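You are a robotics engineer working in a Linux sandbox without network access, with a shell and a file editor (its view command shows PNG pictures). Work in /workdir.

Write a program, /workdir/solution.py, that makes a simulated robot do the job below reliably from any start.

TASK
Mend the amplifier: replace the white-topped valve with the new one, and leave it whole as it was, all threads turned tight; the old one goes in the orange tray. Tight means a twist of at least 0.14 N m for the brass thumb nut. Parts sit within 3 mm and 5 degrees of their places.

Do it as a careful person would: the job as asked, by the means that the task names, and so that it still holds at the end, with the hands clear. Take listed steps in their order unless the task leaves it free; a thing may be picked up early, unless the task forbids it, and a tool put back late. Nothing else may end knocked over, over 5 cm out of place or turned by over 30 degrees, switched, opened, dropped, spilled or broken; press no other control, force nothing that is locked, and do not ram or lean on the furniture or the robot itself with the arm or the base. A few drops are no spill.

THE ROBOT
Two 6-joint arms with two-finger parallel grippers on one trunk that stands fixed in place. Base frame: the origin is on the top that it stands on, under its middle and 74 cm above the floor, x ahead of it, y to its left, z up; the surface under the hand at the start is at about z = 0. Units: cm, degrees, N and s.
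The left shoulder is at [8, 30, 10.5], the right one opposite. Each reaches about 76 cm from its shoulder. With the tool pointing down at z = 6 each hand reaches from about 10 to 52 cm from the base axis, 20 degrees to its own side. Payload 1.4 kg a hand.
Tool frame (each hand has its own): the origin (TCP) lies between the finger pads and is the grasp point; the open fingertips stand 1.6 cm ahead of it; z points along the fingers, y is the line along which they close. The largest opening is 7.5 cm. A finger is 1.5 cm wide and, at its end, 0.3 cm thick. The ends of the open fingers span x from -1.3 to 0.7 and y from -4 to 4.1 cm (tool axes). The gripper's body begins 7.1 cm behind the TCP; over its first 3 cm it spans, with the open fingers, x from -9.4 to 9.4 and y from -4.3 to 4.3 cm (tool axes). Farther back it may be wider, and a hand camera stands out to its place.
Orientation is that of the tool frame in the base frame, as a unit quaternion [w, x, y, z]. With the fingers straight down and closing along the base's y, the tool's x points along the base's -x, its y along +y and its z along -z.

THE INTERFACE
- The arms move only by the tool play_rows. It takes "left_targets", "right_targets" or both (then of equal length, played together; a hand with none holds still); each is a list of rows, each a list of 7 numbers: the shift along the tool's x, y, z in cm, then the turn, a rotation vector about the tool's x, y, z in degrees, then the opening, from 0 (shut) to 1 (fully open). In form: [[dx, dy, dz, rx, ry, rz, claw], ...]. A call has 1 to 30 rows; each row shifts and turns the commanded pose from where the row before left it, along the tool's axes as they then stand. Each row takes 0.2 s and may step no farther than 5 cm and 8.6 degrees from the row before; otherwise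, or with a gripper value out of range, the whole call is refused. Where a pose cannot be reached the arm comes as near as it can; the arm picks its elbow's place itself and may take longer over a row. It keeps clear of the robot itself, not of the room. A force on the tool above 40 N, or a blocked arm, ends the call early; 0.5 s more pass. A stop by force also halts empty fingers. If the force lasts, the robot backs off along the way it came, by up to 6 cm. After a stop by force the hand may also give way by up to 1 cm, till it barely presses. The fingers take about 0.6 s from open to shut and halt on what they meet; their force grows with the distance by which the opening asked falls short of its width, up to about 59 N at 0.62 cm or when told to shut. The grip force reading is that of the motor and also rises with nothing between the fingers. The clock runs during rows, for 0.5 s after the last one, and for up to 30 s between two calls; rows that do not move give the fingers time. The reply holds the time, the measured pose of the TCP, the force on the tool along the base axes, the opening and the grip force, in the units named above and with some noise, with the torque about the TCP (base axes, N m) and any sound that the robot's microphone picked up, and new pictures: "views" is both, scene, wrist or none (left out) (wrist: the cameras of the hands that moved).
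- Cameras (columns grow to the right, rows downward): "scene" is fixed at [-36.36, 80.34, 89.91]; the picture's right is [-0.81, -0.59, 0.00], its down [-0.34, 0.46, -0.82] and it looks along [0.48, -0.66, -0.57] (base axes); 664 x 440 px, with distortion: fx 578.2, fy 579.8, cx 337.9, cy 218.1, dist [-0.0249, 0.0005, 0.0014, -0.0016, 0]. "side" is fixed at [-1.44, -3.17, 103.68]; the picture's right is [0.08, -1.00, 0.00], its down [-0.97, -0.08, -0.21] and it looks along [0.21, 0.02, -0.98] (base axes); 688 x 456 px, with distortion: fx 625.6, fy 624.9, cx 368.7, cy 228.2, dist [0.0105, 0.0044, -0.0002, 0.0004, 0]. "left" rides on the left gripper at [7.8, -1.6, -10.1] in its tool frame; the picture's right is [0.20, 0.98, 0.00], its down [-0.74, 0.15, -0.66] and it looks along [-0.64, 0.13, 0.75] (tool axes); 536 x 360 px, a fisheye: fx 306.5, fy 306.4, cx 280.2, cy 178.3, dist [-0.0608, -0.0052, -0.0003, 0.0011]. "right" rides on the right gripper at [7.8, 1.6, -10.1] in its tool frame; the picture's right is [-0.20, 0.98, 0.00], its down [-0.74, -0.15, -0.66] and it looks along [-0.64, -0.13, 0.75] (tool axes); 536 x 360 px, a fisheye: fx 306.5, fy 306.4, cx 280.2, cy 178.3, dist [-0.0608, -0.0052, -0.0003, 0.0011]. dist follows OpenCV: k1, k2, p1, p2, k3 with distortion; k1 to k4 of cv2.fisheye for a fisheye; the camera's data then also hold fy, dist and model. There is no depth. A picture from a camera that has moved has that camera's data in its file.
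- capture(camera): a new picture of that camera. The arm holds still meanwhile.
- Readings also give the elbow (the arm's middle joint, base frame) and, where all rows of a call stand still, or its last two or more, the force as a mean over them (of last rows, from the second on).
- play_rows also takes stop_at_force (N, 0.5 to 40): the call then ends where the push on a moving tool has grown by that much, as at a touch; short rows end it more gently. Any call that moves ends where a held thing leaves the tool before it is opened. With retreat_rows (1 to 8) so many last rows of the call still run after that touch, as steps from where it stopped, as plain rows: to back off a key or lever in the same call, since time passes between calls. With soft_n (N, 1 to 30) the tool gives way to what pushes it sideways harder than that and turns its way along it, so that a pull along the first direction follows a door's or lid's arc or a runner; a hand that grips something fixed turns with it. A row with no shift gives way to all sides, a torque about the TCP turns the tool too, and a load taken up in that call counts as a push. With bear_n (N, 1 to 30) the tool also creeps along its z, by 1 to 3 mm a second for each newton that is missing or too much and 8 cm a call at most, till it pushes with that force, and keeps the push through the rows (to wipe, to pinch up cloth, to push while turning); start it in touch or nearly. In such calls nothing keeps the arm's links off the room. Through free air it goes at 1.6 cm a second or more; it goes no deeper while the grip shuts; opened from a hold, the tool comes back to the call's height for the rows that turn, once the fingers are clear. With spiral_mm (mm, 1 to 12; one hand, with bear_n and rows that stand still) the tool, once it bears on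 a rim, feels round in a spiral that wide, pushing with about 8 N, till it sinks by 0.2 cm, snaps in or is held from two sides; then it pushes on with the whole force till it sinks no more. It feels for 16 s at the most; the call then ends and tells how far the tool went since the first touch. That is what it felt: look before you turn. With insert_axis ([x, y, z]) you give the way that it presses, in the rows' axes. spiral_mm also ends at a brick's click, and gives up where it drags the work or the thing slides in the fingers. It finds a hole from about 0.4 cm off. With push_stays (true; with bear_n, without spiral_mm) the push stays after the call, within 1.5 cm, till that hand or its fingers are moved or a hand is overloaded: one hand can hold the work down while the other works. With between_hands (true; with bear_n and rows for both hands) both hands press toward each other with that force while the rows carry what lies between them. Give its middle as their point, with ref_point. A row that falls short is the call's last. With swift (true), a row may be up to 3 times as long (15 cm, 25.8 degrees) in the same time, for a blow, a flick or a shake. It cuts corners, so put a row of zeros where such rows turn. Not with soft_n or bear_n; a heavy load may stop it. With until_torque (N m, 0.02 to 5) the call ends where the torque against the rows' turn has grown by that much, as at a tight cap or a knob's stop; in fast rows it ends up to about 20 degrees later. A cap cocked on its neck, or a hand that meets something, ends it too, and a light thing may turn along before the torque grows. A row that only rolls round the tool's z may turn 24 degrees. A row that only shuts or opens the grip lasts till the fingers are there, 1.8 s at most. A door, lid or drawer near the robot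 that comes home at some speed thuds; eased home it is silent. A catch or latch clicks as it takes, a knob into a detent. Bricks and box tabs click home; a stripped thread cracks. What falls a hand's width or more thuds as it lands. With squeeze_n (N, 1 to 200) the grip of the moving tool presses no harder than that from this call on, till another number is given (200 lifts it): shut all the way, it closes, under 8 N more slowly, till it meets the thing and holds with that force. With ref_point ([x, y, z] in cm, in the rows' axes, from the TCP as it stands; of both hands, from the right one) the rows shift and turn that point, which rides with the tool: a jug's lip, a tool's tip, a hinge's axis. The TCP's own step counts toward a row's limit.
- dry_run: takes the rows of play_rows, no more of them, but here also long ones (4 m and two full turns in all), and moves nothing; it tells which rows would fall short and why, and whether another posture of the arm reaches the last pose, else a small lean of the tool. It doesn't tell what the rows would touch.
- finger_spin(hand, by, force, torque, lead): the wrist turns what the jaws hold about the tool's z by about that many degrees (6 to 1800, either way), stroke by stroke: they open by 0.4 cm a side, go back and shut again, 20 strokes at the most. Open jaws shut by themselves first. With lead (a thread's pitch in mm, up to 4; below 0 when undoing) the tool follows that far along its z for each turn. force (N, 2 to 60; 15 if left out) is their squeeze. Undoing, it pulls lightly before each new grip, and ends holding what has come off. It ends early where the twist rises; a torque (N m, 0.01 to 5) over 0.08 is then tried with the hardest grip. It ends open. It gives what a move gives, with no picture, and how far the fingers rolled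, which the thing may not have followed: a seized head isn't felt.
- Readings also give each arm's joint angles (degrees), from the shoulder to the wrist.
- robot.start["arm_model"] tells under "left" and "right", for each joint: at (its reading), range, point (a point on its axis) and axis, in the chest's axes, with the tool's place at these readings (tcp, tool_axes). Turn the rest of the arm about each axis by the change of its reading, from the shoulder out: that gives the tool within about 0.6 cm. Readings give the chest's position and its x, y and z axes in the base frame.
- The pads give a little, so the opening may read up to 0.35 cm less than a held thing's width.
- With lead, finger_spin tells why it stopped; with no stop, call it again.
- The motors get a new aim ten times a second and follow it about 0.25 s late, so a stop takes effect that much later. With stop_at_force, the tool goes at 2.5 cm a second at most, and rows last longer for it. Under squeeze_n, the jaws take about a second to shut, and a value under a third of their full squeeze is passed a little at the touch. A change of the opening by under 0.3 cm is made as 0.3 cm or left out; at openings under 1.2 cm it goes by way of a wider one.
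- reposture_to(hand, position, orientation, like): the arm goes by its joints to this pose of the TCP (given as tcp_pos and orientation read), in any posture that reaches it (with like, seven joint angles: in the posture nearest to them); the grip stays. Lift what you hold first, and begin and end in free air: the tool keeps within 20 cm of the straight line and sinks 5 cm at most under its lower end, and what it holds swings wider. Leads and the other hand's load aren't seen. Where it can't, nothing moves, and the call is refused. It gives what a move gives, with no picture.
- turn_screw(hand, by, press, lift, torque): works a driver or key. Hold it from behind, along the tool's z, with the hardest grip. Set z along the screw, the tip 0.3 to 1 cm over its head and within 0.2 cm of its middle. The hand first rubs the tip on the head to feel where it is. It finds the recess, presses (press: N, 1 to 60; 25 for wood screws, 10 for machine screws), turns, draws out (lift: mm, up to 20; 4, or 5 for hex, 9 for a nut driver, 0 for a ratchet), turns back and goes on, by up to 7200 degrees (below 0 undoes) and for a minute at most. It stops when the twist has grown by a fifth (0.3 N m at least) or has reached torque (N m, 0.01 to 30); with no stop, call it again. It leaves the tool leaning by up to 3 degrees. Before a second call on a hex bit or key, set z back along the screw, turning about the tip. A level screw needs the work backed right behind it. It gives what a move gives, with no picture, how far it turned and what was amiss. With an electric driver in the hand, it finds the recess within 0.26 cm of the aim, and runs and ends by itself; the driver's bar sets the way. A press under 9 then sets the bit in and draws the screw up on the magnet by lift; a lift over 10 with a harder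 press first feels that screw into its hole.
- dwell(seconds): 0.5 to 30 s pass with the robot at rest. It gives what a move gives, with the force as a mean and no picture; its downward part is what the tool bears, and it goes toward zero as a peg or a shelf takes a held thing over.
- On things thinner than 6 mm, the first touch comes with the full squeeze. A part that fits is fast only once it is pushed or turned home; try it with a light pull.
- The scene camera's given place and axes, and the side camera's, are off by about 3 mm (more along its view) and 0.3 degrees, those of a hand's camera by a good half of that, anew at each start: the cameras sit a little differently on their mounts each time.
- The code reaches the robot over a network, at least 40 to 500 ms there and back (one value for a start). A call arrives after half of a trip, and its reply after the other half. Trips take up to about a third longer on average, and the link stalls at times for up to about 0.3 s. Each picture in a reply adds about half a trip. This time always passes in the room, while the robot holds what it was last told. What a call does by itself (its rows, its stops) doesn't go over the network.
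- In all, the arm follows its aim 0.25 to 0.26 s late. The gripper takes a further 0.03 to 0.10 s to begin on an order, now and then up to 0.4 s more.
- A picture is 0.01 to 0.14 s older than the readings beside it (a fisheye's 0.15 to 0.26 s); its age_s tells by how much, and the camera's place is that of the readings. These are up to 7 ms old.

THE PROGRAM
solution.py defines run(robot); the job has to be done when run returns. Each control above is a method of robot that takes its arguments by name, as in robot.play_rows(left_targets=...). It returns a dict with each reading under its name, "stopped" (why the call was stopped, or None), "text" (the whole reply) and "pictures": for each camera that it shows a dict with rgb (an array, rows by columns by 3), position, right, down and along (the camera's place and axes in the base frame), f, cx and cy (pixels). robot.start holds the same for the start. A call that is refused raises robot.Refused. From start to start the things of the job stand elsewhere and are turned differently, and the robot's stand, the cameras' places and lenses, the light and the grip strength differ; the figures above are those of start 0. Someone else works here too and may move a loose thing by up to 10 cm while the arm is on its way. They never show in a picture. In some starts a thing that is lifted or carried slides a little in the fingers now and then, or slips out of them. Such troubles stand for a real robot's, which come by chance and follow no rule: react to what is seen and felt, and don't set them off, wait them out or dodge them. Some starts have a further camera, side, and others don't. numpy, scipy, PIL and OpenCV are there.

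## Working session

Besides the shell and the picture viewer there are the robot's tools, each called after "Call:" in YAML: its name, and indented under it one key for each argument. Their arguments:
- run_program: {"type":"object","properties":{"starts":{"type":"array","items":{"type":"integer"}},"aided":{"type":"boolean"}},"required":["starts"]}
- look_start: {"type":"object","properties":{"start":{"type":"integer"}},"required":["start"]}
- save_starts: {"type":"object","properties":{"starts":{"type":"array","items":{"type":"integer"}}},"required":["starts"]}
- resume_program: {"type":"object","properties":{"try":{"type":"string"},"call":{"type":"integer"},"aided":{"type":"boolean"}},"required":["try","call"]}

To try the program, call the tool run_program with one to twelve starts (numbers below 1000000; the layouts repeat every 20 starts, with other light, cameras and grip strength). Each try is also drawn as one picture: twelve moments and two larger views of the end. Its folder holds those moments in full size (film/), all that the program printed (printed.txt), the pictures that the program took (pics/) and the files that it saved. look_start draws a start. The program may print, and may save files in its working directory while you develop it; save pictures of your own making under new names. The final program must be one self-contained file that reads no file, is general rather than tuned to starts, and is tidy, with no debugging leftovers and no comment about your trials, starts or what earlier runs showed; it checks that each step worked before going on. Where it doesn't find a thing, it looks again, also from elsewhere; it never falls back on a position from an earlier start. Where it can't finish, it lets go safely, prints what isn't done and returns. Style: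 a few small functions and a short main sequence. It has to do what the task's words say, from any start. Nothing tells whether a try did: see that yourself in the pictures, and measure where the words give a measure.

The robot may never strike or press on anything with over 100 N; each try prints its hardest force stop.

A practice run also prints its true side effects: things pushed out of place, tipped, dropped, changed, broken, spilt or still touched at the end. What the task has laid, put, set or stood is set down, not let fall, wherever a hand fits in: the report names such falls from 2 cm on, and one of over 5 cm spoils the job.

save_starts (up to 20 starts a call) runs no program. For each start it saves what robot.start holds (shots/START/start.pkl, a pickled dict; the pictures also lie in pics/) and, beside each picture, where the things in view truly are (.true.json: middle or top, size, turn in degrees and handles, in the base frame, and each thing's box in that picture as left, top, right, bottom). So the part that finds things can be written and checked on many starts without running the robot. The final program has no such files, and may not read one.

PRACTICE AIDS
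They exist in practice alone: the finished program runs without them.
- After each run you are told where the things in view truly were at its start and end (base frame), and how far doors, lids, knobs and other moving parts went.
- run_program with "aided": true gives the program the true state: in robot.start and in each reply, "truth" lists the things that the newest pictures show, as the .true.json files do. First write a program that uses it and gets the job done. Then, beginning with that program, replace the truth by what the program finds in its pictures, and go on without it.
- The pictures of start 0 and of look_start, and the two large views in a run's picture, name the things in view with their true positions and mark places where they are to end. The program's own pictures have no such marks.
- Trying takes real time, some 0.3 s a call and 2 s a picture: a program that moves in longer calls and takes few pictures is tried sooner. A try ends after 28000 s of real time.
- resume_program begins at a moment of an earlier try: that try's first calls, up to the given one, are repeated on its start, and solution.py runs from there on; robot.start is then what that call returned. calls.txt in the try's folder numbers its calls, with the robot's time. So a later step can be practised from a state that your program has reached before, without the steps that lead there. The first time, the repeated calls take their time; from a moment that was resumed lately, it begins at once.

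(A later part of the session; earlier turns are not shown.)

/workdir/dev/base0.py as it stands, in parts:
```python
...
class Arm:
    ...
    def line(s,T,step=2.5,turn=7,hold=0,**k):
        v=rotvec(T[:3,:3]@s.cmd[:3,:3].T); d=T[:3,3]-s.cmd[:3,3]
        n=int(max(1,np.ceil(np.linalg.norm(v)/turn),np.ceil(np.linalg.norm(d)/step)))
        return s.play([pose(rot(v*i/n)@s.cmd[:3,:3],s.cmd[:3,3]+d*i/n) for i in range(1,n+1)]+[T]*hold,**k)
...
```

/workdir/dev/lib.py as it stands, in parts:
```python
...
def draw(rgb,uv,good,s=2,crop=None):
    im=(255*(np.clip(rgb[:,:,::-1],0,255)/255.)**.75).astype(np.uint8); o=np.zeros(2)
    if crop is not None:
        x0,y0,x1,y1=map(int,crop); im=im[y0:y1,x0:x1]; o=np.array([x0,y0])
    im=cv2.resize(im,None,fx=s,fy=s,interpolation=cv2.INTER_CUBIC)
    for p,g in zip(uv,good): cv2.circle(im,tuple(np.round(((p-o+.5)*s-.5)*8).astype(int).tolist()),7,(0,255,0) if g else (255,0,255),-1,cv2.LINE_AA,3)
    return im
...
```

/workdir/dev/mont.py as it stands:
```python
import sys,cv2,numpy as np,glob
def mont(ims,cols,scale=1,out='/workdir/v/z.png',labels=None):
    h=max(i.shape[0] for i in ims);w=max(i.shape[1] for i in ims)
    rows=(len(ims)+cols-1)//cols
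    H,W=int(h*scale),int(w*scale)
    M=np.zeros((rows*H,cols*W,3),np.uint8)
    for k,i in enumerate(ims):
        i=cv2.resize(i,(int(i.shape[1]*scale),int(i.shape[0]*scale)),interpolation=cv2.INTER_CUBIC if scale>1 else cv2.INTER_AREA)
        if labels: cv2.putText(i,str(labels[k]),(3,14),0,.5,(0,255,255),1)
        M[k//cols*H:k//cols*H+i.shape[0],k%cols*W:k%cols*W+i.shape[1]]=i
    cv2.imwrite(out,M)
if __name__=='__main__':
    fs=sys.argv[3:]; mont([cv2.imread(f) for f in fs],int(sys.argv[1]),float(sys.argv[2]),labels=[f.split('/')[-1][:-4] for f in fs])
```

```bash
cd /workdir; cat src/c_vision.py src/d_kin.py
```

```text
# ---------------------------------------------------------------- seeing

GAMMA = 2.0


class Belief:
    """The joint Gaussian estimate of all errors, in blocks of six numbers."""

    def __init__(self):
        self.mean, self.cov = np.zeros(0), np.zeros((0, 0))

    def add(self, sigma):
        block = np.arange(6) + len(self.mean)
        self.mean, self.cov = np.pad(self.mean, (0, 6)), np.pad(self.cov, (0, 6))
        self.forget(block, sigma)
        return block

    def forget(self, block, sigma, keep=0.0):
        """Keep only a share of what is known of a block; the rest is drawn anew with this spread."""
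        keep = np.broadcast_to(keep, 6)
        self.mean[block] *= keep
        self.cov[block] *= keep[:, None]
        self.cov[:, block] *= keep
        self.loosen(block, sigma * np.sqrt(1 - keep ** 2))

    def loosen(self, block, sigma):
        self.cov[block, block] += np.square(sigma) + 1e-8


class Thing:
    """A rigid thing, placed in the base frame or on a parent (another thing or a hand)."""

    def __init__(self, name, solids, belief):
        self.name, self.solids, self.belief = name, solids, belief
        self.block, self.local, self.parent = belief.add(np.zeros(6)), None, None

    def put(self, local, sigma=np.zeros(6), parent=None):
        self.local, self.parent = local, parent
        self.belief.forget(self.block, sigma)

    def relative(self, x=None):
        error = (self.belief.mean if x is None else x)[self.block]
        return self.local @ pose(error[:3], error[3:])

    def pose(self, x=None):
        return self.parent.pose(x) @ self.relative(x) if self.parent else self.relative(x)

    def blocks(self):
        return [*self.block, *(self.parent.blocks() if self.parent else [])]


def tones(rgb):
    """Brightness, redness and yellowness on a log scale, where differences do not depend on light and cast."""
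    r, g, b = np.moveaxis(np.log(np.asarray(rgb, np.float32) + 14), -1, 0)
    return np.stack([(r + g + b) * 0.1, r - g, g - b], -1)


def sample(image, uv):
    flat = uv.reshape(len(uv), -1, 2).astype(np.float32)
    values = cv2.remap(image, flat, None, cv2.INTER_LINEAR, borderMode=cv2.BORDER_REPLICATE)
    return values.reshape(uv.shape[:-1] + image.shape[2:])


class View:
    """A picture, its lens and the camera (a Thing) that took it."""

    def __init__(self, picture, camera):
        self.rgb = cv2.GaussianBlur(np.asarray(picture["rgb"], np.float32), (0, 0), 0.6)
        self.tones = tones(self.rgb)
        self.light = cv2.GaussianBlur((np.asarray(picture["rgb"], np.float32) / 255) ** GAMMA, (0, 0), 0.6)
        self.size = np.array(self.rgb.shape[1::-1])
        self.focal = np.array([picture["f"], picture.get("fy", picture["f"])])
        self.middle = np.array([picture["cx"], picture["cy"]])
        self.dist = np.asarray(picture.get("dist", np.zeros(5)), float)
        self.fisheye = picture.get("model") == "fisheye"
        self.camera = camera

    def pixels(self, points):
        """Pixels of points given in the camera's frame."""
        k, flat = self.dist, points[..., :2]
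        if self.fisheye:
            t = np.arctan2(norm(flat), points[..., 2])[..., None]
            xy = unit(flat) * t * np.polyval([*k[3::-1], 1], np.minimum(t * t, 3))
        else:
            xy = flat / np.maximum(points[..., 2:], 1e-3)
            r = np.minimum(np.sum(xy * xy, -1, keepdims=True), 2)
            xy = xy * (np.polyval([k[4], k[1], k[0], 1], r) + 2 * (xy @ k[[3, 2]])[..., None]) + r * k[[3, 2]]
        return xy * self.focal + self.middle

    def rays(self, uv):
        K = np.array([[self.focal[0], 0, self.middle[0]], [0, self.focal[1], self.middle[1]], [0, 0, 1]])
        undistort = cv2.fisheye.undistortPoints if self.fisheye else cv2.undistortPoints
        xy = undistort(np.asarray(uv, float).reshape(-1, 1, 2), K, self.dist)[:, 0]
        return unit(np.c_[xy, np.ones(len(xy))])

    def shows(self, uv, border=4):
        inside = ((uv > border) & (uv < self.size - 1 - border)).all(-1)
        return inside & (norm((uv - self.middle) / self.focal) < 0.93)


def first_hits(view, things, uv):
    """For each pixel the nearest solid (None for the table) and its distance."""
    rays, eye = view.rays(uv), view.camera.pose()
    solids, depths = [None], [np.full(len(rays), 1e4)]
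    for thing in things:
        C = inv(thing.pose()) @ eye
        local = rays @ C[:3, :3].T
        for solid in (s for s in thing.solids if s.colour):
            solids.append(solid)
            depths.append(solid.depth(C[:3, 3], local))
    return np.array(solids, object)[np.argmin(depths, 0)], np.min(depths, 0)


class Outline:
    """The visible outline of some things in a view, with the change of colour expected across it."""

    def __init__(self, view, things, scene):
        self.view, self.things = view, things
        rows = []
        for k, thing in enumerate(things):
            C = inv(view.camera.pose()) @ thing.pose()
            eye = inv(C)[:3, 3]
            for solid in (s for s in thing.solids if s.seen):
                points, along = solid.outline(eye, 4 * norm(solid.centre - eye) / view.focal[0])
                uv = view.pixels(apply(C, np.stack([points, points + along * 0.01, points * 0.99 + solid.centre * 0.01])))
                out = unit(uv[1] - uv[0])[:, ::-1] * [1, -1]
                out *= np.sign(np.sum(out * (uv[0] - uv[2]), 1))[:, None]
                rows.append((points, uv[0], out, np.full(len(out), k), np.full(len(out), solid), norm(points - eye)))
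        points, uv, out, owner, solid, depth = map(np.concatenate, zip(*rows))
        keep = view.shows(uv)
        hit, far = first_hits(view, scene, np.clip(np.vstack([uv - out * 0.7, uv + out * 2]), 0, view.size))
        (inner, outer), far = hit.reshape(2, -1), far[len(uv):]
        inside = np.array([s.colour for s in solid])
        outside = np.array([s.colour if s else "table" for s in outer])
        keep &= (inner == solid) & (inside != outside) & (far > depth - 1)
        self.points, self.out, self.owner, self.solid = points[keep], out[keep], owner[keep], solid[keep]
        self.jump = (tones([COLOURS[c] for c in inside]) - tones([COLOURS[c] for c in outside]))[keep]
        self.shiny = ((inside == "metal") | (outside == "metal"))[keep]

    def pixels(self, x=None):
        to_camera = inv(self.view.camera.pose(x))
        T = np.array([to_camera @ thing.pose(x) for thing in self.things])[self.owner]
        return self.view.pixels(np.einsum("nij,nj->ni", T[:, :3, :3], self.points) + T[:, :3, 3])

    def jacobian(self, x, free):
        uv = self.pixels(x)
        return uv, np.stack([self.pixels(x + 1e-3 * step) - uv for step in np.eye(len(x))[free]], -1) * 1e3

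    def agreement(self, image, uv, gap):
        """How well (0 to 1) the colours to both sides of the pixels uv[..., point, :] fit the outline."""
        seen = sample(image, uv - self.out * gap) - sample(image, uv + self.out * gap)
        size = np.maximum(norm(self.jump), 0.1)
        along = np.sum(seen * self.jump, -1) / size
        fit = along * np.abs(along) / (norm(seen) + 1e-6) / size
        return np.clip(np.where(self.shiny, np.maximum(fit, np.minimum(norm(seen) * 3, 0.5)), fit) * 1.4, 0, 1)

    def edges(self, uv, reach):
        """The offset in pixels from each point to the fitting edge nearby, and the trust in it."""
        offsets = np.arange(-reach - 0.5, reach + 0.6, 0.5)
        line = uv + offsets[:, None, None] * self.out
        slope = norm(sample(self.view.light, line + self.out * 0.7) - sample(self.view.light, line - self.out * 0.7))
        before, here, after = slope[:-2], slope[1:-1], slope[2:]
        trust = self.agreement(self.view.tones, line[1:-1], 1.6) * here / (here + 0.012) * (here >= before) * (here > after)
        best = (trust * here ** 0.3 * np.exp(-(offsets[1:-1, None] / reach) ** 2)).argmax(0), np.arange(len(uv))
        peak = 0.25 * (after - before)[best] / np.maximum((2 * here - before - after)[best], 1e-3)
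        return offsets[1:-1][best[0]] + np.clip(peak, -0.25, 0.25), trust[best]


def search(outline, belief, free, rounds=7, tries=500):
    """Move the estimate to where the outline fits best, by ever narrower random draws from the prior."""
    uv, J = outline.jacobian(belief.mean, free)
    root = np.linalg.cholesky(belief.cov[np.ix_(free, free)] + 1e-9 * np.eye(len(free)))
    _, gain, modes = np.linalg.svd(J.reshape(-1, len(free)) @ root / np.sqrt(len(uv)), full_matrices=False)
    basis = root @ modes[gain > 1].T
    if gain[0] < 1.5:
        return
    moves, gain = (J @ basis).reshape(-1, basis.shape[1]).T, gain[gain > 1]
    rng, elite = np.random.default_rng(0), np.zeros((1, len(gain)))
    for spread in np.geomspace(1.3 * gain[0], 0.8, rounds):
        blur = np.clip(spread / 3, 1, 4)
        draws = elite[rng.integers(len(elite), size=tries)] + rng.normal(size=(tries, len(gain))) * np.minimum(spread / gain, 1.3)
        draws = np.vstack([elite, draws])
        image = cv2.GaussianBlur(outline.view.tones, (0, 0), blur * 0.7)
        score = outline.agreement(image, uv + (draws @ moves).reshape(len(draws), -1, 2), 1.5 * blur).mean(1)
        elite = draws[np.argsort(0.002 * np.sum(draws ** 2, 1) - score)[:12]]
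    belief.mean[free] += basis @ elite[0]


def fit(view, things, scene, belief):
    """Update the belief from one view. Returns for each thing the share of its outline found, and its length."""
    outline = Outline(view, things, scene)
    free = np.unique(view.camera.blocks() + [i for thing in things for i in thing.blocks()])
    prior, P = belief.mean.copy(), belief.cov[:, free]
    if len(outline.owner) >= 8:
        search(outline, belief, free)
    for reach, tolerance, renew in ((4, 2.0, True), (2.5, 1.0, False), (2, 0.6, True)):
        outline = Outline(view, things, scene) if renew else outline
        if len(outline.owner) < 8:
            belief.mean = prior
            return [(0.0, 0)] * len(things)
        uv, J = outline.jacobian(belief.mean, free)
        H = np.einsum("ni,nik->nk", outline.out, J)
        miss, trust = outline.edges(uv, reach)
        wanted = miss + H @ (belief.mean - prior)[free]
        for _ in range(5):
            weighted = H.T * trust / (1 + (miss / tolerance) ** 2) ** 2
            gain = P @ inv(np.eye(len(free)) + weighted @ H @ P[free])
            belief.mean = prior + gain @ weighted @ wanted
            miss = wanted - H @ (belief.mean - prior)[free]
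    shrink = gain @ weighted @ H @ P.T
    belief.cov = belief.cov - (shrink + shrink.T) / 2
    found = (np.abs(miss) < 1) & (trust > 0.2)
    view.last = outline, miss, trust  # DEV
    return [(found[outline.owner == k].sum() / max(1, n), n) for k, n in enumerate(np.bincount(outline.owner, minlength=len(things)))]


# ---------------------------------------------------------------- the arms

JOINTS = [0, 1, 3, 4, 5, 6]


class Chain:
    """Kinematics of an arm; all methods take many postures or poses at once."""

    def __init__(self, start, side):
        model = start["arm_model"][side]
        chest = pose(start["chest position"], np.transpose(start["chest axes"]))
        self.at = np.array(model["at"])[JOINTS]
        self.low, self.high = np.array(model["range"])[JOINTS].T
        self.points = apply(chest, np.array(model["point"])[JOINTS])
        self.axes = unit(np.array(model["axis"])[JOINTS] @ chest[:3, :3].T)
        self.home = chest @ pose(model["tcp"], Rotation.from_matrix(np.transpose(model["tool_axes"])).as_matrix())
        self.twists = np.zeros((6, 4, 4))
        self.twists[:, :3, :3] = np.cross(np.eye(3), self.axes[:, None])
        self.twists[:, :3, 3] = np.cross(self.points, self.axes)
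        self.wrist = self.points[5] + self.axes[5] * ((self.points[4] - self.points[5]) @ self.axes[5])

    def turn(self, joint, angle):
        a, twist = np.radians(angle)[..., None, None], self.twists[joint]
        return np.eye(4) + np.sin(a) * twist + (1 - np.cos(a)) * (twist @ twist)

    def links(self, q):
        """The displacement of each link from the posture of the model."""
        turns = self.turn(slice(None), q - self.at)
        return list(itertools.accumulate(np.moveaxis(turns, -3, 0), np.matmul))

    def tool(self, q):
        return self.links(q)[5] @ self.home

    def solve(self, T):
        """Joint angles for tool poses, whatever the joints' ranges; nan where the arm is too short."""
        p, (swing, pitch, _, _, yaw, roll) = self.points, self.axes
        G = T @ inv(self.home)
        d0 = angle_about(swing, self.wrist - p[0], (G @ [*self.wrist, 1])[..., :3] - p[0])
        G = self.turn(0, -d0) @ G
        pointing, rest = G[..., :3, :3] @ roll, angle_about(yaw, pitch, roll)
        d4 = np.sign(rest) * np.degrees(np.arccos(np.clip(pointing @ pitch, -1, 1))) - rest
        total = angle_about(pitch, self.turn(4, d4)[..., :3, :3] @ roll, pointing)
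        hand = self.turn(3, total) @ self.turn(4, d4)
        d5 = angle_about(roll, yaw, (inv(hand) @ G)[..., :3, :3] @ yaw)
        reach = (G @ inv(hand @ self.turn(5, d5)) @ [*p[3], 1])[..., :3] - p[1]
        upper, fore = p[2] - p[1], p[3] - p[2]
        cosine = (norm(reach) ** 2 - upper @ upper - fore @ fore) / (2 * norm(upper) * norm(fore))
        d2 = np.degrees(np.arccos(np.where(np.abs(cosine) < 1, cosine, np.nan))) - angle_about(pitch, upper, fore)
        d1 = angle_about(pitch, upper + self.turn(2, d2)[..., :3, :3] @ fore, reach)
        return self.at + np.stack([d0, d1, d2, total - d1 - d2, d4, d5], -1)

    def room(self, q):
        """Degrees left to the nearest end of a joint."""
        return np.nan_to_num(np.minimum(q - self.low, self.high - q).min(-1), nan=-99)

    def balls(self, q):
        """Balls that fill the arm from its foot to its wrist; the first seven are the foot and the upper arm."""
        p, links = self.points, self.links(q)
        across = unit(np.cross(p[3] - p[2], self.axes[1]))
        spots = [(0, p[0] - UP * 2, 5.5)] + [(1, p[1] + (p[2] - p[1]) * t, 5 - t * (t < 1)) for t in np.linspace(0, 1, 6)]
        spots += [(2, p[2] + (p[3] - p[2]) * t + across * 6 * (1 - t), 4) for t in np.linspace(0, 1, 6)]
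        spots += [(3, self.wrist + unit(p[4] - self.wrist) * 6, 4)]
        centres = np.stack([(links[k] @ [*point, 1])[..., :3] for k, point, _ in spots], -2)
        return centres, np.array([radius for _, _, radius in spots])
```

```bash
cd /workdir; cat src/e_arm.py src/f_world.py
```

```text
OPEN = 7.5
DITHER = np.array([0.55, 0.9, 1.0, 0.85, 0.65, 0.7])
PLAY = np.full(6, 0.15)
REST = np.array([15.0, -20.0, 75.0, 75.0, 90.0, 0.0])
MAST = np.array([(0, 0, 2, 5.4), (0, 0, 7.5, 4.8)] + [(0.5 - 0.36 * h, 0, 7.3 + h, 3.2) for h in range(4, 50, 3)])


def tool_pose(reading, side):
    return pose(reading[side + "_tcp_pos"], Rotation.from_quat(np.roll(reading[side + "_orientation"], -1)).as_matrix())


def camera_pose(picture):
    axes = np.transpose([picture["right"], picture["down"], picture["along"]])
    return pose(picture["position"], Rotation.from_matrix(axes).as_matrix())


def gaps(a, a_radii, b, b_radii):
    """The least gap between two sets of balls."""
    squares = np.sum(a * a, -1)[..., None] + np.sum(b * b, -1)[..., None, :] - 2 * a @ np.swapaxes(b, -1, -2)
    return (np.sqrt(np.abs(squares)) - a_radii[:, None] - b_radii).min((-1, -2))


class Arm:
    """An arm with its hand and camera. Poses are true ones; joint angles are as the motors read them."""

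    def __init__(self, world, side):
        start, belief = world.robot.start, world.belief
        self.world, self.side, self.chain = world, side, Chain(start, side)
        self.offset, self.play = belief.add(np.array([1.2, 1.2, 1.2, 2, 2, 2])), belief.add(PLAY)
        self.foot, self.camera, self.hand = (Thing(name, [], belief) for name in ("foot", "camera", "hand"))
        self.foot.put(pose(self.chain.points[0]), [0.7, 0.7, 0.5, 0.4, 0.4, 0.1])
        self.camera.put(inv(tool_pose(start, side)) @ camera_pose(start["pictures"][side]), np.full(6, 0.18), self)
        self.hand.put(np.eye(4), parent=self)
        self.command, self.bias, self.opening = tool_pose(start, side), np.zeros(6), OPEN
        self.viewed_from, self.held, self.adrift = self.joints(), None, False

    def read(self, name):
        return np.asarray(self.world.reading[f"{self.side}_{name}"], float)

    def joints(self):
        return self.chain.solve(tool_pose(self.world.reading, self.side))

    def blocks(self):
        return [*self.offset, *self.play, *self.foot.block]

    def pose(self, x=None):
        return self.tool(self.viewed_from, x)

    def tool(self, q=None, x=None):
        x = self.world.belief.mean if x is None else x
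        q = self.joints() if q is None else q
        return self.foot.pose(x) @ inv(self.foot.local) @ self.chain.tool(q + x[self.offset] + x[self.play])

    def solve(self, T):
        x = self.world.belief.mean
        return self.chain.solve(self.foot.local @ inv(self.foot.pose()) @ T) - x[self.offset] - x[self.play]

    def clearance(self, q, width=None, load=None, ignore=()):
        """For each posture the least gap to the room and the robot. `load` is a thing and its pose in the hand."""
        load = load or (self.held and (self.held, self.held.relative()))
        balls = hand_balls(self.read("gripper_width") if width is None else width, self.camera.local[1, 3])
        if load:
            balls = np.vstack([balls, np.c_[apply(load[1], load[0].balls[:, :3]), load[0].balls[:, 3]]])
            ignore = [*ignore, load[0]]
        T = self.tool(q)
        hand, radii = balls[:, :3] @ T[:, :3, :3].transpose(0, 2, 1) + T[:, None, :3, 3], balls[:, 3]
        limbs, sizes = self.chain.balls(q)
        moving = np.concatenate([hand, limbs[:, 9:]], 1), np.r_[radii, sizes[9:]]
        fixed = np.vstack([MAST, self.world.other(self).filled()])
        return np.minimum.reduce([(self.world.distance(moving[0], ignore) - moving[1]).min(1),
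                                  gaps(hand, radii, limbs[:, :7], sizes[:7]), gaps(*moving, fixed[:, :3], fixed[:, 3])])

    def filled(self):
        """Balls that fill this arm as it stands."""
        balls = hand_balls(self.read("gripper_width"), self.camera.local[1, 3])
        return np.vstack([np.column_stack(self.chain.balls(self.joints())), np.c_[apply(self.tool(), balls[:, :3]), balls[:, 3] + 1]])

    def margin(self, T, **circumstances):
        """For tool poses: the clearance, or a negative number where the joints do not reach."""
        q = self.solve(np.reshape(T, (-1, 4, 4)))
        margin = np.minimum(self.chain.room(q) - 1.5, 30) / 2
        if (margin > 0).any():
            margin[margin > 0] = np.minimum(margin[margin > 0] + 0.2, self.clearance(q[margin > 0], **circumstances))
        return margin.reshape(np.shape(T)[:-2])

    def route(self, goal, wanted):
        """Postures that lead to the goal, keeping the wanted clearance away from the ends (RRT-connect)."""
        start, rng = self.joints(), np.random.default_rng(0)
        ends = np.array([start, goal])
        slack = self.clearance(ends) - 0.1

        def free(a, b):
            q = np.linspace(a, b, int(np.abs(b - a).max() / 1.5) + 2)
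            needed = np.minimum(wanted, (slack + 0.06 * np.abs(q[:, None] - ends).max(-1)).min(1))
            return all((self.clearance(q[k::4]) >= needed[k::4]).all() for k in range(min(4, len(q))))

        trees = [[[start]], [[goal]]]
        for k in range(1200):
            tree, other = trees[k % 2], trees[1 - k % 2]
            path = tree[rng.integers(len(tree))]
            if k:
                step = rng.normal(size=6) * [12, 8, 8, 10, 12, 20] + (REST - path[-1]) * [0, 0.4, 0.6, 0.3, 0.3, 0]
                new = np.clip(path[-1] + step * rng.uniform(0.1, 1.3), self.chain.low + 2, self.chain.high - 2)
                if abs(new[4] - 90) > 70 or not free(path[-1], new):
                    continue
                path = path + [new]
                tree.append(path)
            back = min(other, key=lambda p: norm(p[-1] - path[-1]) * rng.uniform(1, 1.5))
            if free(path[-1], back[-1]):
                path = (path + back[::-1])[::1 - 2 * (k % 2)]
                short = [0]
                while short[-1] < len(path) - 1:
                    i = short[-1]
                    short.append(next(j for j in range(len(path) - 1, i, -1) if j == i + 1 or free(path[i], path[j])))
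                return [path[i] for i in short]
        return None

    def run_rows(self, postures, **options):
        """Send postures as rows. Returns False if the robot ended them early."""
        poses = self.chain.tool(np.clip(np.array(postures) + self.bias, self.chain.low, self.chain.high))
        for first in range(0, len(poses), 30):
            part = poses[first:first + 30]
            steps = inv(np.array([self.command, *part[:-1]])) @ part
            rows = np.c_[steps[:, :3, 3], rotvec(steps), np.full(len(steps), self.opening / OPEN)]
            reply = self.world.call("play_rows", **{self.side + "_targets": rows.tolist()}, **options)
            self.command = part[-1]
            if reply["stopped"] or "out of reach" in reply["text"]:
                self.lose_command()
                return False
        return True

    def lose_command(self):
        """The robot has changed its commanded pose; it lies near the measured one."""
        self.command, self.bias, self.adrift = tool_pose(self.world.reading, self.side), np.zeros(6), True

    def regain_command(self):
        if self.adrift:
            self.lose_command()
            self.world.call("reposture_to", hand=self.side, position=self.read("tcp_pos").tolist(),
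                            orientation=self.read("orientation").tolist(), like=self.read("joint angles").tolist())
            self.adrift = False

    def aim(self):
        """The posture that the arm has been sent to."""
        return self.chain.solve(self.command) - self.bias

    def travel(self, goal):
        """Go to a posture on a way that is clear of everything."""
        self.regain_command()
        path = self.route(goal, 2.0) or self.route(goal, 0.8)
        if path is None:
            raise Failed(f"no free way for the {self.side} arm")
        dense = np.vstack([np.linspace(a, b, 60) for a, b in zip([self.aim()] + path[1:], path[1:])])
        steps = inv(self.tool(dense[:-1])) @ self.tool(dense[1:])
        cost = np.r_[0, np.cumsum(np.maximum(norm(steps[:, :3, 3]) / 2.5, norm(rotvec(steps)) / 8) + 1e-6)]
        n = int(cost[-1]) + 3
        pace = np.cumsum(np.minimum(np.minimum(np.arange(n) + 1, n - np.arange(n)) / 3, 1))
        rows = np.transpose([np.interp(pace / pace[-1] * cost[-1], cost, joint) for joint in dense.T])
        if not self.run_rows([*rows, goal]):
            raise Failed(f"the {self.side} arm was stopped on its way")

    def slide(self, T, step=0.6, **options):
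        """Move the tool straight to a pose."""
        postures = self.solve(between(self.tool(self.aim()), T, step, 4))
        if self.chain.room(postures).min() < -2:
            raise Failed(f"the {self.side} arm does not reach")
        return self.run_rows(postures, **options)

    def settle(self, T, within=0.06, tries=3):
        """Get exactly to a nearby pose: a fading tremble overcomes the joints' friction, a bias their sag."""
        goal = self.solve(T)
        way = list(self.solve(between(self.tool(self.aim()), T, 0.6, 4)))
        for _ in range(tries):
            if not self.run_rows(way + [goal + DITHER * (1 - k / 8) * (-1) ** k for k in range(6)] + [goal]):
                raise Failed(f"the {self.side} arm was stopped")
            error = inv(T) @ self.tool()
            if norm(error[:3, 3]) < within and norm(rotvec(error)) < 10 * within:
                break
            self.bias, way = np.clip(self.bias + 0.8 * (goal - self.joints()), -2, 2), [goal]

    def jaws(self, opening, squeeze=200):
        self.opening = opening
        self.run_rows([self.aim()] * 2, squeeze_n=squeeze)
        return float(self.read("gripper_width"))

    def view(self):
        picture = self.world.call("capture", camera=self.side)["pictures"][self.side]
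        moved = np.abs(self.joints() - self.viewed_from)
        self.world.belief.forget(self.play, PLAY, 0.95 * np.exp(-moved.max() / 40))
        self.viewed_from, self.hand.solids = self.joints(), hand_solids(self.read("gripper_width"))
        return View(picture, self.camera)

    def look(self, *things):
        view = self.view()
        result = fit(view, things, self.world.placed() + [self.hand], self.world.belief)
        self.world.note(view, self, things, result)  # DEV
        return result


# ---------------------------------------------------------------- the room

class World:
    """The robot, its last reading and what is known of the things around it."""

    def __init__(self, robot):
        self.robot, self.reading, self.belief = robot, dict(robot.start), Belief()
        self.things, self.clutter = [], None
        self.amplifier = self.add("amplifier", amplifier_solids())
        self.tray, self.holder = self.add("tray", tray_solids()), self.add("valve holder", holder_solids())
        self.guard = self.add("guard", guard_solids(), [(x, y, -0.7, 0.7) for x in np.linspace(-10.5, 10.5, 15) for y in (-2, 2)])
        self.nuts = [self.add("thumb nut", nut_solids(), [(0, 0, 0.75, 1.1)]) for _ in STUDS]
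        valve_balls = [(0, 0, 0.9, 1)] + [(0, 0, z, 1.5) for z in (2.4, 3.8, 5.2, 6.7, 8.1)]
        self.valves = [self.add("valve", valve_solids(), valve_balls) for _ in SOCKETS]
        self.spare = self.add("new valve", valve_solids(), valve_balls)
        self.arms = [Arm(self, "left"), Arm(self, "right")]

    def add(self, name, solids, balls=()):
        thing = Thing(name, solids, self.belief)
        thing.balls = np.array(balls, float)
        self.things.append(thing)
        return thing

    def call(self, control, **arguments):
        reply = getattr(self.robot, control)(**arguments)
        self.reading.update(reply)
        self.trace(control, arguments, reply)  # DEV
        return reply

    def other(self, arm):
        return self.arms[arm is self.arms[0]]

    def placed(self):
        return [thing for thing in self.things if thing.local is not None]

    def distance(self, points, ignore=()):
        """How far points are from the table, the clutter and the things."""
        flat = points.reshape(-1, 3)
        least = flat[:, 2].copy()
        for thing in self.placed():
            if thing not in ignore:
                local = apply(inv(thing.pose()), flat)
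                close = np.flatnonzero(np.einsum("ij,ij->i", local, local) < 28 ** 2)
                for solid in (s for s in thing.solids if s.hard and len(close)):
                    near = close[norm(local[close] - solid.centre) < solid.radius + 7]
                    least[near] = np.minimum(least[near], solid.distance(local[near]))
        return least.reshape(points.shape[:-1])
```

```bash
cd /workdir; cat dev/build.py dev/hooks.py dev/lib.py dev/show.py dev/x0.py dev/x1.py dev/fing.py
```

```text
"""build.py [experiment.py] [checkpoint.pkl] | build.py final"""
import sys,glob,base64,zlib,pickle
a=sys.argv[1:]
src=''.join(open(f).read() for f in sorted(glob.glob('/workdir/src/[a-z]_*.py')))
if a==['final']:
    src=''.join(l for l in src.splitlines(True) if '# DEV' not in l).rstrip()+'\n'
else:
    for x in a:
        if x.endswith('.py'): src+=open(x).read()+'\n'
        else: src+='CKPT=%r\n'%base64.b64encode(zlib.compress(open(x,'rb').read())); print('resume at call',pickle.load(open(x,'rb'))['n'])
    src+=open('/workdir/dev/hooks.py').read()
compile(src,'s','exec'); open('/workdir/solution.py','w').write(src)
# ---- DEV hooks
import pickle, traceback
np.set_printoptions(precision=2, suppress=True, linewidth=200)
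LOG=[]; NCALL=[0]; OUT=open('log.txt','w')
def P(*a):
    print(*a,file=OUT,flush=True)
def _notes(r): return [l for l in r['text'].split('\n') if not l.startswith(('left_','right_','chest','time')) and 'joints allow' not in l]
def _state(w):
    T=w.things+[t for a in w.arms for t in (a.foot,a.camera,a.hand)]
    ref=lambda p: None if p is None else ('arm',w.arms.index(p)) if p in w.arms else ('thing',T.index(p))
    return dict(mean=w.belief.mean.copy(),cov=w.belief.cov.astype(np.float64),things=[(t.local,ref(t.parent)) for t in T],
        arms=[dict(command=a.command,bias=a.bias,opening=a.opening,viewed_from=a.viewed_from,adrift=a.adrift,held=ref(a.held)) for a in w.arms],
        reading={k:v for k,v in w.reading.items() if k not in('pictures','arm_model')})
def _restore(w,s):
    T=w.things+[t for a in w.arms for t in (a.foot,a.camera,a.hand)]
    de=lambda p: None if p is None else (w.arms if p[0]=='arm' else T)[p[1]]
    w.belief.mean,w.belief.cov=s['mean'].copy(),s['cov'].copy()
    for t,(l,p) in zip(T,s['things']): t.local,t.parent=l,de(p)
    w.reading.update(s['reading'])
    for a,d in zip(w.arms,s['arms']):
        a.__dict__.update(d); a.held=de(d['held']); a.hand.solids=hand_solids(a.read('gripper_width'))
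def _trace(w,control,args,r):
    NCALL[0]+=1
    LOG.append(dict(n=NCALL[0],control=control,args=args,reply={k:v for k,v in r.items() if k!='arm_model'}))
    n=_notes(r)
    if n or r['stopped']: P('  #%d'%NCALL[0],control,r.get('time'),n or r['stopped'])
def _note(w,view,arm,things,res):
    LOG[-1].setdefault('fits',[]).append(dict(state=_state(w),things=[w.things.index(t) if t in w.things else -1 for t in things],res=res,
        uv=view.last[0].pixels().astype(np.float32) if hasattr(view,'last') else np.zeros((0,2)),good=((abs(view.last[1])<1)&(view.last[2]>.2)) if hasattr(view,'last') else []))
    P('  #%d look'%NCALL[0],arm.side[0] if arm else '-',' '.join('%s %.2f/%d'%(t.name,*x) for t,x in zip(things,res)))
World.trace=_trace; World.note=_note
def checkpoint(w,name):
    P('== checkpoint',name,'call',NCALL[0],'t',w.reading['time'])
    st={k:v for k,v in w.robot.start.items()} if 'START' not in globals() else START
    st=dict(st,pictures={c:{k:v for k,v in p.items() if k!='rgb'} for c,p in st['pictures'].items()})
    pickle.dump(dict(state=_state(w),start=st,n=NCALL[0],clutter=w.clutter),open('ck_%s.pkl'%name,'wb'))
def resumed(robot):
    global START
    import base64,zlib
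    ck=pickle.loads(zlib.decompress(base64.b64decode(CKPT))); START=ck['start']
    class R: start=START
    w=World(R); w.robot=robot; _restore(w,ck['state']); w.clutter=ck['clutter']; w.reading.update(robot.start); NCALL[0]=ck['n']
    return w
def truth(w,name): return [t for t in w.reading.get('truth',[]) if t['name']==name and 'centre' in t]
def tshow(w,name): P('   truth',name,[(t['centre'],t['yaw'],t['tilt']) for t in truth(w,name)])
_run=run
def run(robot):
    try: _run(robot)
    except Exception: P(traceback.format_exc()); print(traceback.format_exc()[-400:])
    finally: pickle.dump(LOG,open('log.pkl','wb'))
import glob,pickle,sys,time
sys.path.insert(0,'/workdir/dev')
for f in sorted(glob.glob('/workdir/src/[a-y]*.py')): exec(compile(open(f).read(),f,'exec'))
from mont import mont
np.set_printoptions(precision=2, suppress=True, linewidth=200)
def rpose(r,h):
    w,x,y,z=r[h+'_orientation']; return pose(r[h+'_tcp_pos'],Rotation.from_quat([x,y,z,w]).as_matrix())
def cpose(p): return pose(p['position'],Rotation.from_matrix(np.array([p['right'],p['down'],p['along']]).T).as_matrix())
def amp_truth(tr):
    g=[t for t in tr if t['name']=='valve amplifier'][0]; yaw=g['yaw']
    n=[np.array(t['centre']) for t in tr if t['name']=='brass thumb nut' and abs(t['centre'][2]-15.5)<.15]
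    if len(n)==2:
        d=n[0]-n[1]; y=np.degrees(np.arctan2(d[1],d[0])); yaw=yaw+np.clip((y-yaw+90)%180-90,-.5,.5)
    return pose([*g['centre'][:2],0],[0,0,yaw])@pose((0,-3.2,0))
def draw(rgb,uv,good,s=2,crop=None):
    im=(255*(np.clip(rgb[:,:,::-1],0,255)/255.)**.75).astype(np.uint8); o=np.zeros(2)
    if crop is not None:
        x0,y0,x1,y1=map(int,crop); im=im[y0:y1,x0:x1]; o=np.array([x0,y0])
    im=cv2.resize(im,None,fx=s,fy=s,interpolation=cv2.INTER_CUBIC)
    for p,g in zip(uv,good): cv2.circle(im,tuple(np.round(((p-o+.5)*s-.5)*8).astype(int).tolist()),7,(0,255,0) if g else (255,0,255),-1,cv2.LINE_AA,3)
    return im
def overlay(view,s=2,crop=None):
    o,miss,trust=view.last
    return draw(view.rgb,o.pixels(),(abs(miss)<1)&(trust>.2),s,crop)
"""show.py run cols scale crop|- call numbers... (suffix r: raw)"""
from lib import *
L={e['n']:e for e in pickle.load(open(glob.glob(f'/workdir/runs/{sys.argv[1]}/log.pkl')[0],'rb'))}
crop=None if sys.argv[4]=='-' else eval(sys.argv[4]); ims=[]
for n in sys.argv[5:]:
    e=L[int(n.rstrip('r'))]; p=list(e['reply']['pictures'].values())[0]; f=e.get('fits',[dict(uv=[],good=[])])[-1]
    ims.append(draw(p['rgb'],[] if n.endswith('r') else f['uv'],f['good'],float(sys.argv[3]),crop))
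mont(ims,int(sys.argv[2]),labels=sys.argv[5:])
FLAT=np.array([1,1,0,0,0,3.])
def down(p,yaw,tilt=0): return pose(p,(0,0,yaw))@pose(r=(180,0,0))@pose(r=(0,tilt,0))
def from_truth(w):
    g=truth(w,'valve amplifier')[0]
    w.amplifier.put(pose([*g['centre'][:2],0],[0,0,g['yaw']])@pose((0,-3.2,0)),FLAT*.1)
    w.guard.put(pose((0,0,GUARD_Z)),FLAT*.04,w.amplifier)
    for n,x in zip(w.nuts,STUDS): n.put(pose((x,0,GUARD_Z)),[.02,.02,.02,0,0,0],w.amplifier)
    for n,x in zip(w.valves,SOCKETS): n.put(pose((x,0,SEAT_Z),(0,0,-90)),parent=w.amplifier)
    for t,name in ((w.tray,'orange tray'),(w.holder,'valve holder')):
        for g in truth(w,name): t.put(pose([*g['centre'][:2],0],[0,0,g['yaw']]),FLAT*.3)
def viewpoint(arm,target,dist,direction,rng=np.random.default_rng(1)):
    d=unit(unit(direction)+rng.normal(size=(400,3))*.25); roll=rng.uniform(0,360,400); T=[]
    for a,r in zip(d,roll):
        x=unit(np.cross(a,[1,.3,0])); T.append(pose(target-a*dist,np.c_[x,np.cross(a,x),a])@pose(r=(0,0,r))@pose(r=(-12,0,0))@inv(arm.camera.relative()))
    T=np.array(T); m=arm.margin(T); q=arm.solve(T)
    return q[np.argmax(np.where(m>2.5,d@unit(direction)-norm(q-arm.joints())/1000,-9+m))]
def calibrate(w,arm):
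    s=1 if arm.side=='right' else -1
    for d in ((0,0,-1),(.6,.5*s,-1),(-.4,.4*s,-1)):
        arm.travel(viewpoint(arm,apply(w.amplifier.pose(),(0,2,10)),28,d)); arm.look(w.amplifier,w.guard,*w.nuts)
    P(arm.side,w.belief.mean[arm.offset],w.belief.mean[arm.foot.block],w.belief.mean[arm.camera.block])
def rel(w,arm,tag=''):
    T=inv(w.amplifier.pose())@arm.tool()
    P(tag,'#%d t %.0f'%(NCALL[0],w.reading['time']),'tcp',T[:3,3],'z',T[:3,2],'yaw %.1f'%heading(T[:3,0]),'q',arm.joints().round(1),'F',arm.read('force'),'M',arm.read('moment'),'w',arm.read('gripper_width'),arm.read('grasp_force'))
def run(robot):
    w=World(robot); from_truth(w); L,R=w.arms
    for a in w.arms: a.slide(pose((-8,0,2))@a.tool(),2); a.travel(REST)
    calibrate(w,L); L.travel(REST); calibrate(w,R); checkpoint(w,'cal')
    a=R; nut=w.nuts[1]
    c=np.array([down(nut.pose()[:3,3]+UP*1.9,y)@pose((.1,0,0)) for y in range(0,360,10)]); q=a.solve(c); m=a.margin(c,width=4,ignore=[nut])
    P(np.c_[q[:,[3,5]],m][::2].T)
    k=np.argmin(abs(q[:,5])+100*(m<0)); T=c[k]; a.opening=4.5
    a.travel(a.solve(raised(T,2.5)@pose(r=(0,-8,0)))); a.look(w.amplifier,w.guard,*w.nuts); rel(w,a)
    a.settle(raised(T,.4)); a.look(w.amplifier,w.guard,*w.nuts); rel(w,a)
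    a.settle(T); a.look(w.amplifier,w.guard,*w.nuts); rel(w,a); checkpoint(w,'nut')
    for i in range(8):
        r=w.call('finger_spin',hand='right',by=-360,force=25,lead=-1.0); a.lose_command()
        w.belief.loosen(nut.block,[.05,.05,.3,1,1,0]); w.belief.loosen(w.amplifier.block,FLAT*.1)
        a.look(w.amplifier,w.guard,*w.nuts); rel(w,a); tshow(w,'brass thumb nut'); P(nut.relative()[:3,3])
        if a.read('grasp_force')>5: break
from ba import *
g=dict(xf=.6,zt=1.65,xb=-.7,zb=1.7,y0=0,t0=.3,xf1=.7,t1=.9,zk=-1.0,xb1=-2.2,yb1=0.05,xf2=.9,t2=2.8,xb2=-5.0,yb2=.15,rz=-6.6,rx=-4.4)
def models(g,w):
    g=type('G',(),g)
    waist=[(g.xf1,g.yb1,g.zk),(g.xf1,g.t1,g.zk),(g.xb1,g.yb1,g.zk),(g.xb1,.5,g.zk)]
    tip=[(g.xf,g.y0,g.zt),(g.xf,g.t0,g.zt),(g.xb,g.y0,g.zb),(g.xb,g.t0,g.zb)]
    root=[(g.xf2,.25,-5.4),(g.xf2,g.t2,-5.4),(g.xb2,g.yb2,-3.6),(g.xb2,1,-3.6)]
    heel=root+[(1,.3,-7),(1,2.9,-7),(1,2.9,-5.4),(-7,.3,-7),(-7,.3,-4.8),(-7,2.7,-7)]
    S=[Solid((np.array(p)+[0,w/2,0])*[1,s,1],'black',seen=seen) for s in (-1,1) for p,seen in ((tip+waist,True),(waist+root,True),(heel,False))]
    return S+[Solid(box((-9.4,1.2),(-6,6),(-9.3,-6.3)),'black',seen=False)]
items=[];W={}
def add(r,h,b=None,cam=None):
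    if b is None: b=Belief(); cam=Thing('c',[],b); cam.put(inv(rpose(r,h))@cpose(r['pictures'][h]),np.full(6,.18))
    hand=Thing('h',[],b); hand.put(np.eye(4)); w=round(r[h+'_gripper_width']*20)/20; W[w]=1
    items.append(dict(b=b,view=View(r['pictures'][h],cam),things=[hand],scene=[hand],kinds=[(hand,w)])); return b,cam
for i in range(40):
    s=pickle.load(open(f'/workdir/shots/{i}/start.pkl','rb'))
    for h in ('left','right'): add(s,h)
for run in ('003_start0','003_start13'):
    L=pickle.load(open(f'/workdir/runs/{run}/log.pkl','rb'))
    for r in [r for n,k,r,h,c in L if 'right' in r['pictures']][-6:]: add(r,'right')
bundle(items,lambda g:{w:models(g,w) for w in W},g,[k for k in g if k[0]!='r'],(9,9,7,5,4,3,2,2))
X=np.array([it['b'].mean[:6] for it in items]); print(X[:80:2].mean(0),X[1:80:2].mean(0),X[:80].std(0)); print(X[80:])
ims=[]
for i in (2,82,84):
    it=items[i]; print(fit(it['view'],it['things'],it['scene'],it['b'])); ims.append(overlay(it['view'],1.6,(70,90,470,340)))
mont(ims,3)
```

```bash
cd /workdir/dev; cat ba.py; sed -i 's/^g=dict(.*/g=dict(xf=.6,zt=1.65,xb=-.7,zb=1.7,y0=0,t0=.2,xf1=.7,t1=.75,zk=-1.0,xb1=-2.2,yb1=0.05,xf2=.9,t2=2.1,xb2=-5.0,yb2=.15,rz=-6.6,rx=-4.4)/' fing.py; time python3 fing.py
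```

```text
from lib import *
def support(s,n): return (s.ends.reshape(-1,3)@n.T).max(0)
def bundle(items,models,g,names,reaches=(8,6,4,3,2,2,2)):
    """items: dict(view,things,scene,kinds,b); models(g)->dict kind->solids. Adjusts g and each item's belief mean."""
    for reach in reaches:
        M=models(g); Mp=[models({**g,k:g[k]+.01}) for k in names]
        A=np.eye(len(names))*5; r=np.zeros(len(names)); back=[]; tot=[]
        for it in items:
            b=it['b']
            for t,k in it['kinds']: t.solids=M[k]
            kind={t:k for t,k in it['kinds']}
            v=it['view']; o=Outline(v,it['things'],it['scene'])
            free=np.unique(v.camera.blocks()+[i for t in it['things'] for i in t.blocks()])
            uv,J=o.jacobian(b.mean,free); H=np.einsum('ni,nik->nk',o.out,J); miss,trust=o.edges(uv,reach)
            r0=v.rays(uv); r1=v.rays(uv+o.out); n=unit(np.cross(r0,v.rays(uv+o.out[:,::-1]*[1,-1]))); sc=np.sum(n*r1,1); n*=np.sign(sc)[:,None]
            Hg=np.zeros((len(uv),len(names)))
            for k,t in enumerate(it['things']):
                C=inv(t.pose())@v.camera.pose()
                for si,s in enumerate(t.solids):
                    m=(o.solid==s)&(o.owner==k)
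                    if not m.any(): continue
                    nn=n[m]@C[:3,:3].T; px=1/(abs(sc[m])*norm(o.points[m]-C[:3,3]))
                    for j in range(len(names)): Hg[m,j]=(support(Mp[j][kind[t]][si],nn)-support(s,nn))*100*px
            w=trust/(1+(miss/(reach/3))**2)**2; Pi=inv(b.cov[np.ix_(free,free)])
            Hxx=(H.T*w)@H+Pi; Hxg=(H.T*w)@Hg; rx=(H.T*w)@miss-Pi@b.mean[free]
            A+=(Hg.T*w)@Hg-Hxg.T@np.linalg.solve(Hxx,Hxg); r+=(Hg.T*w)@miss-Hxg.T@np.linalg.solve(Hxx,rx); back.append((b,free,Hxx,Hxg,rx)); tot.append(np.mean((abs(miss)<.7)&(trust>.2)))
        d=np.linalg.solve(A,r)
        for k,x in zip(names,d): g[k]+=x
        for b,free,Hxx,Hxg,rx in back: b.mean[free]+=np.linalg.solve(Hxx,rx-Hxg@d)
    print('inl %.2f'%np.mean(tot),{k:round(float(g[k]),3) for k in names})
inl 0.37 {'xf': 0.788, 'zt': 1.171, 'xb': -0.881, 'zb': 0.106, 'y0': -0.252, 't0': 0.056, 'xf1': 1.076, 't1': 0.49, 'zk': -1.545, 'xb1': -1.675, 'yb1': -0.311, 'xf2': 0.832, 't2': 2.034, 'xb2': -4.601, 'yb2': 0.084}
[ 0.12  0.06 -0.   -0.    0.03  0.03] [-0.07  0.02  0.04 -0.   -0.02 -0.01] [0.14 0.09 0.17 0.02 0.04 0.04]
[[ 0.06 -0.09  0.28  0.1   0.07  0.  ]
 [ 0.02  0.04  0.33 -0.03  0.01 -0.11]
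 [ 0.06  0.05  0.19 -0.06 -0.02 -0.06]
 [ 0.05  0.18  0.09 -0.04  0.01 -0.  ]
 [ 0.05  0.18  0.04 -0.04  0.01 -0.01]
 [ 0.05 -0.08  0.02  0.    0.01 -0.  ]
 [-0.23  0.02  0.27  0.01 -0.04 -0.01]
 [-0.26  0.06  0.46  0.02 -0.02 -0.02]
 [-0.23  0.18  0.18 -0.07 -0.06 -0.01]
 [-0.25  0.26  0.17 -0.08 -0.06 -0.01]
 [-0.24  0.32  0.08 -0.08 -0.06 -0.03]
 [-0.24  0.08 -0.02 -0.03 -0.06 -0.03]]
[(np.float64(0.5977011494252874), np.int64(174))]
[(np.float64(0.24651162790697675), np.int64(215))]
[(np.float64(0.5111111111111111), np.int64(90))]
real	0m6.493s
user	0m6.259s
sys	0m0.634s
```

View /workdir/v/z.png

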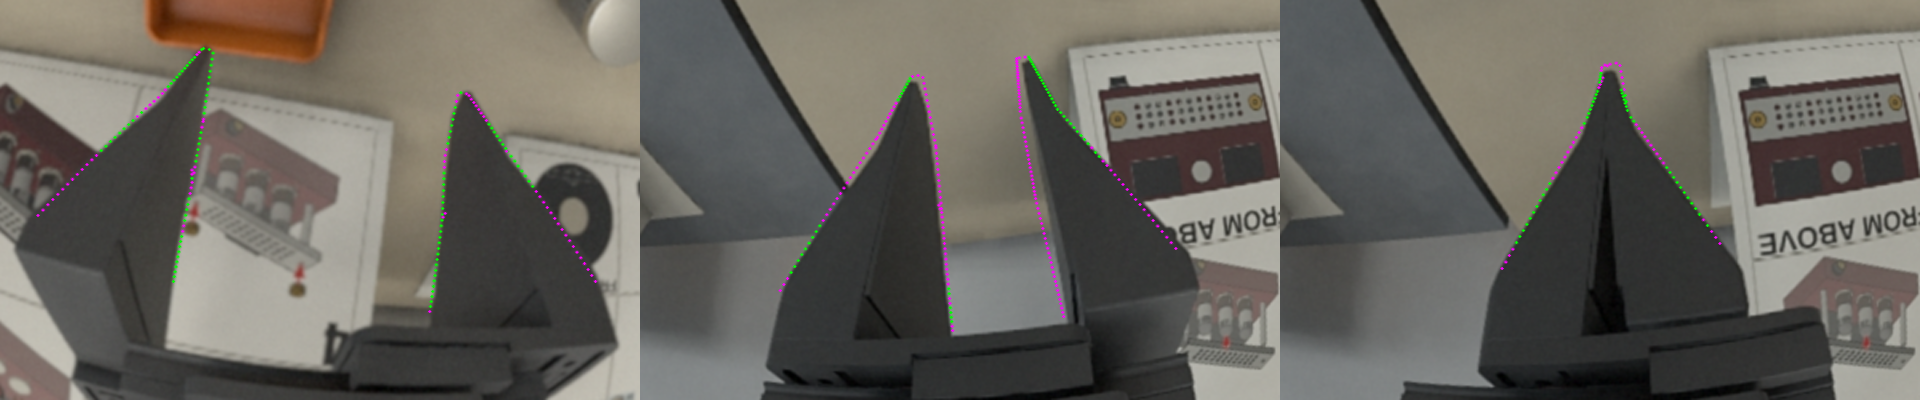

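```bash
cd /workdir/dev; cat > /tmp/t.py <<'E'
import sys; sys.path.insert(0,'/workdir/dev')
from lib import *
L=pickle.load(open('/workdir/runs/003_start0/log.pkl','rb'))
R=[r for n,k,r,h,c in L if 'right' in r['pictures']][-7:]
print([(r['right_gripper_width'],r['time']) for r in R])
ims=[]
for r in (R[1],R[3],R[5]):
    im=draw(r['pictures']['right']['rgb'].astype(float)*1.6,[],[],3,(60,100,480,340))
    for x in range(60,480,20): cv2.putText(im,str(x),((x-60)*3,10),0,.35,(0,0,255)); cv2.line(im,((x-60)*3+1,0),((x-60)*3+1,720),(0,0,255),1) if x%100==0 else 0
    for y in range(100,340,20): cv2.putText(im,str(y),(0,(y-100)*3+4),0,.35,(0,0,255))
    ims.append(im)
M=np.median([pickle.load(open(f'/workdir/shots/{i}/start.pkl','rb'))['pictures']['right']['rgb'] for i in range(40)],0)
ims.append(draw(M*1.6,[],[],3,(60,100,480,340)))
mont(ims,2)
E
python3 /tmp/t.py
```

```text
[(7.5, 53.4), (5.61, 120.1), (3.81, 121.9), (3.0, 123.7), (2.1, 125.4), (0.0, 127.3), (7.5, 129.3)]
```

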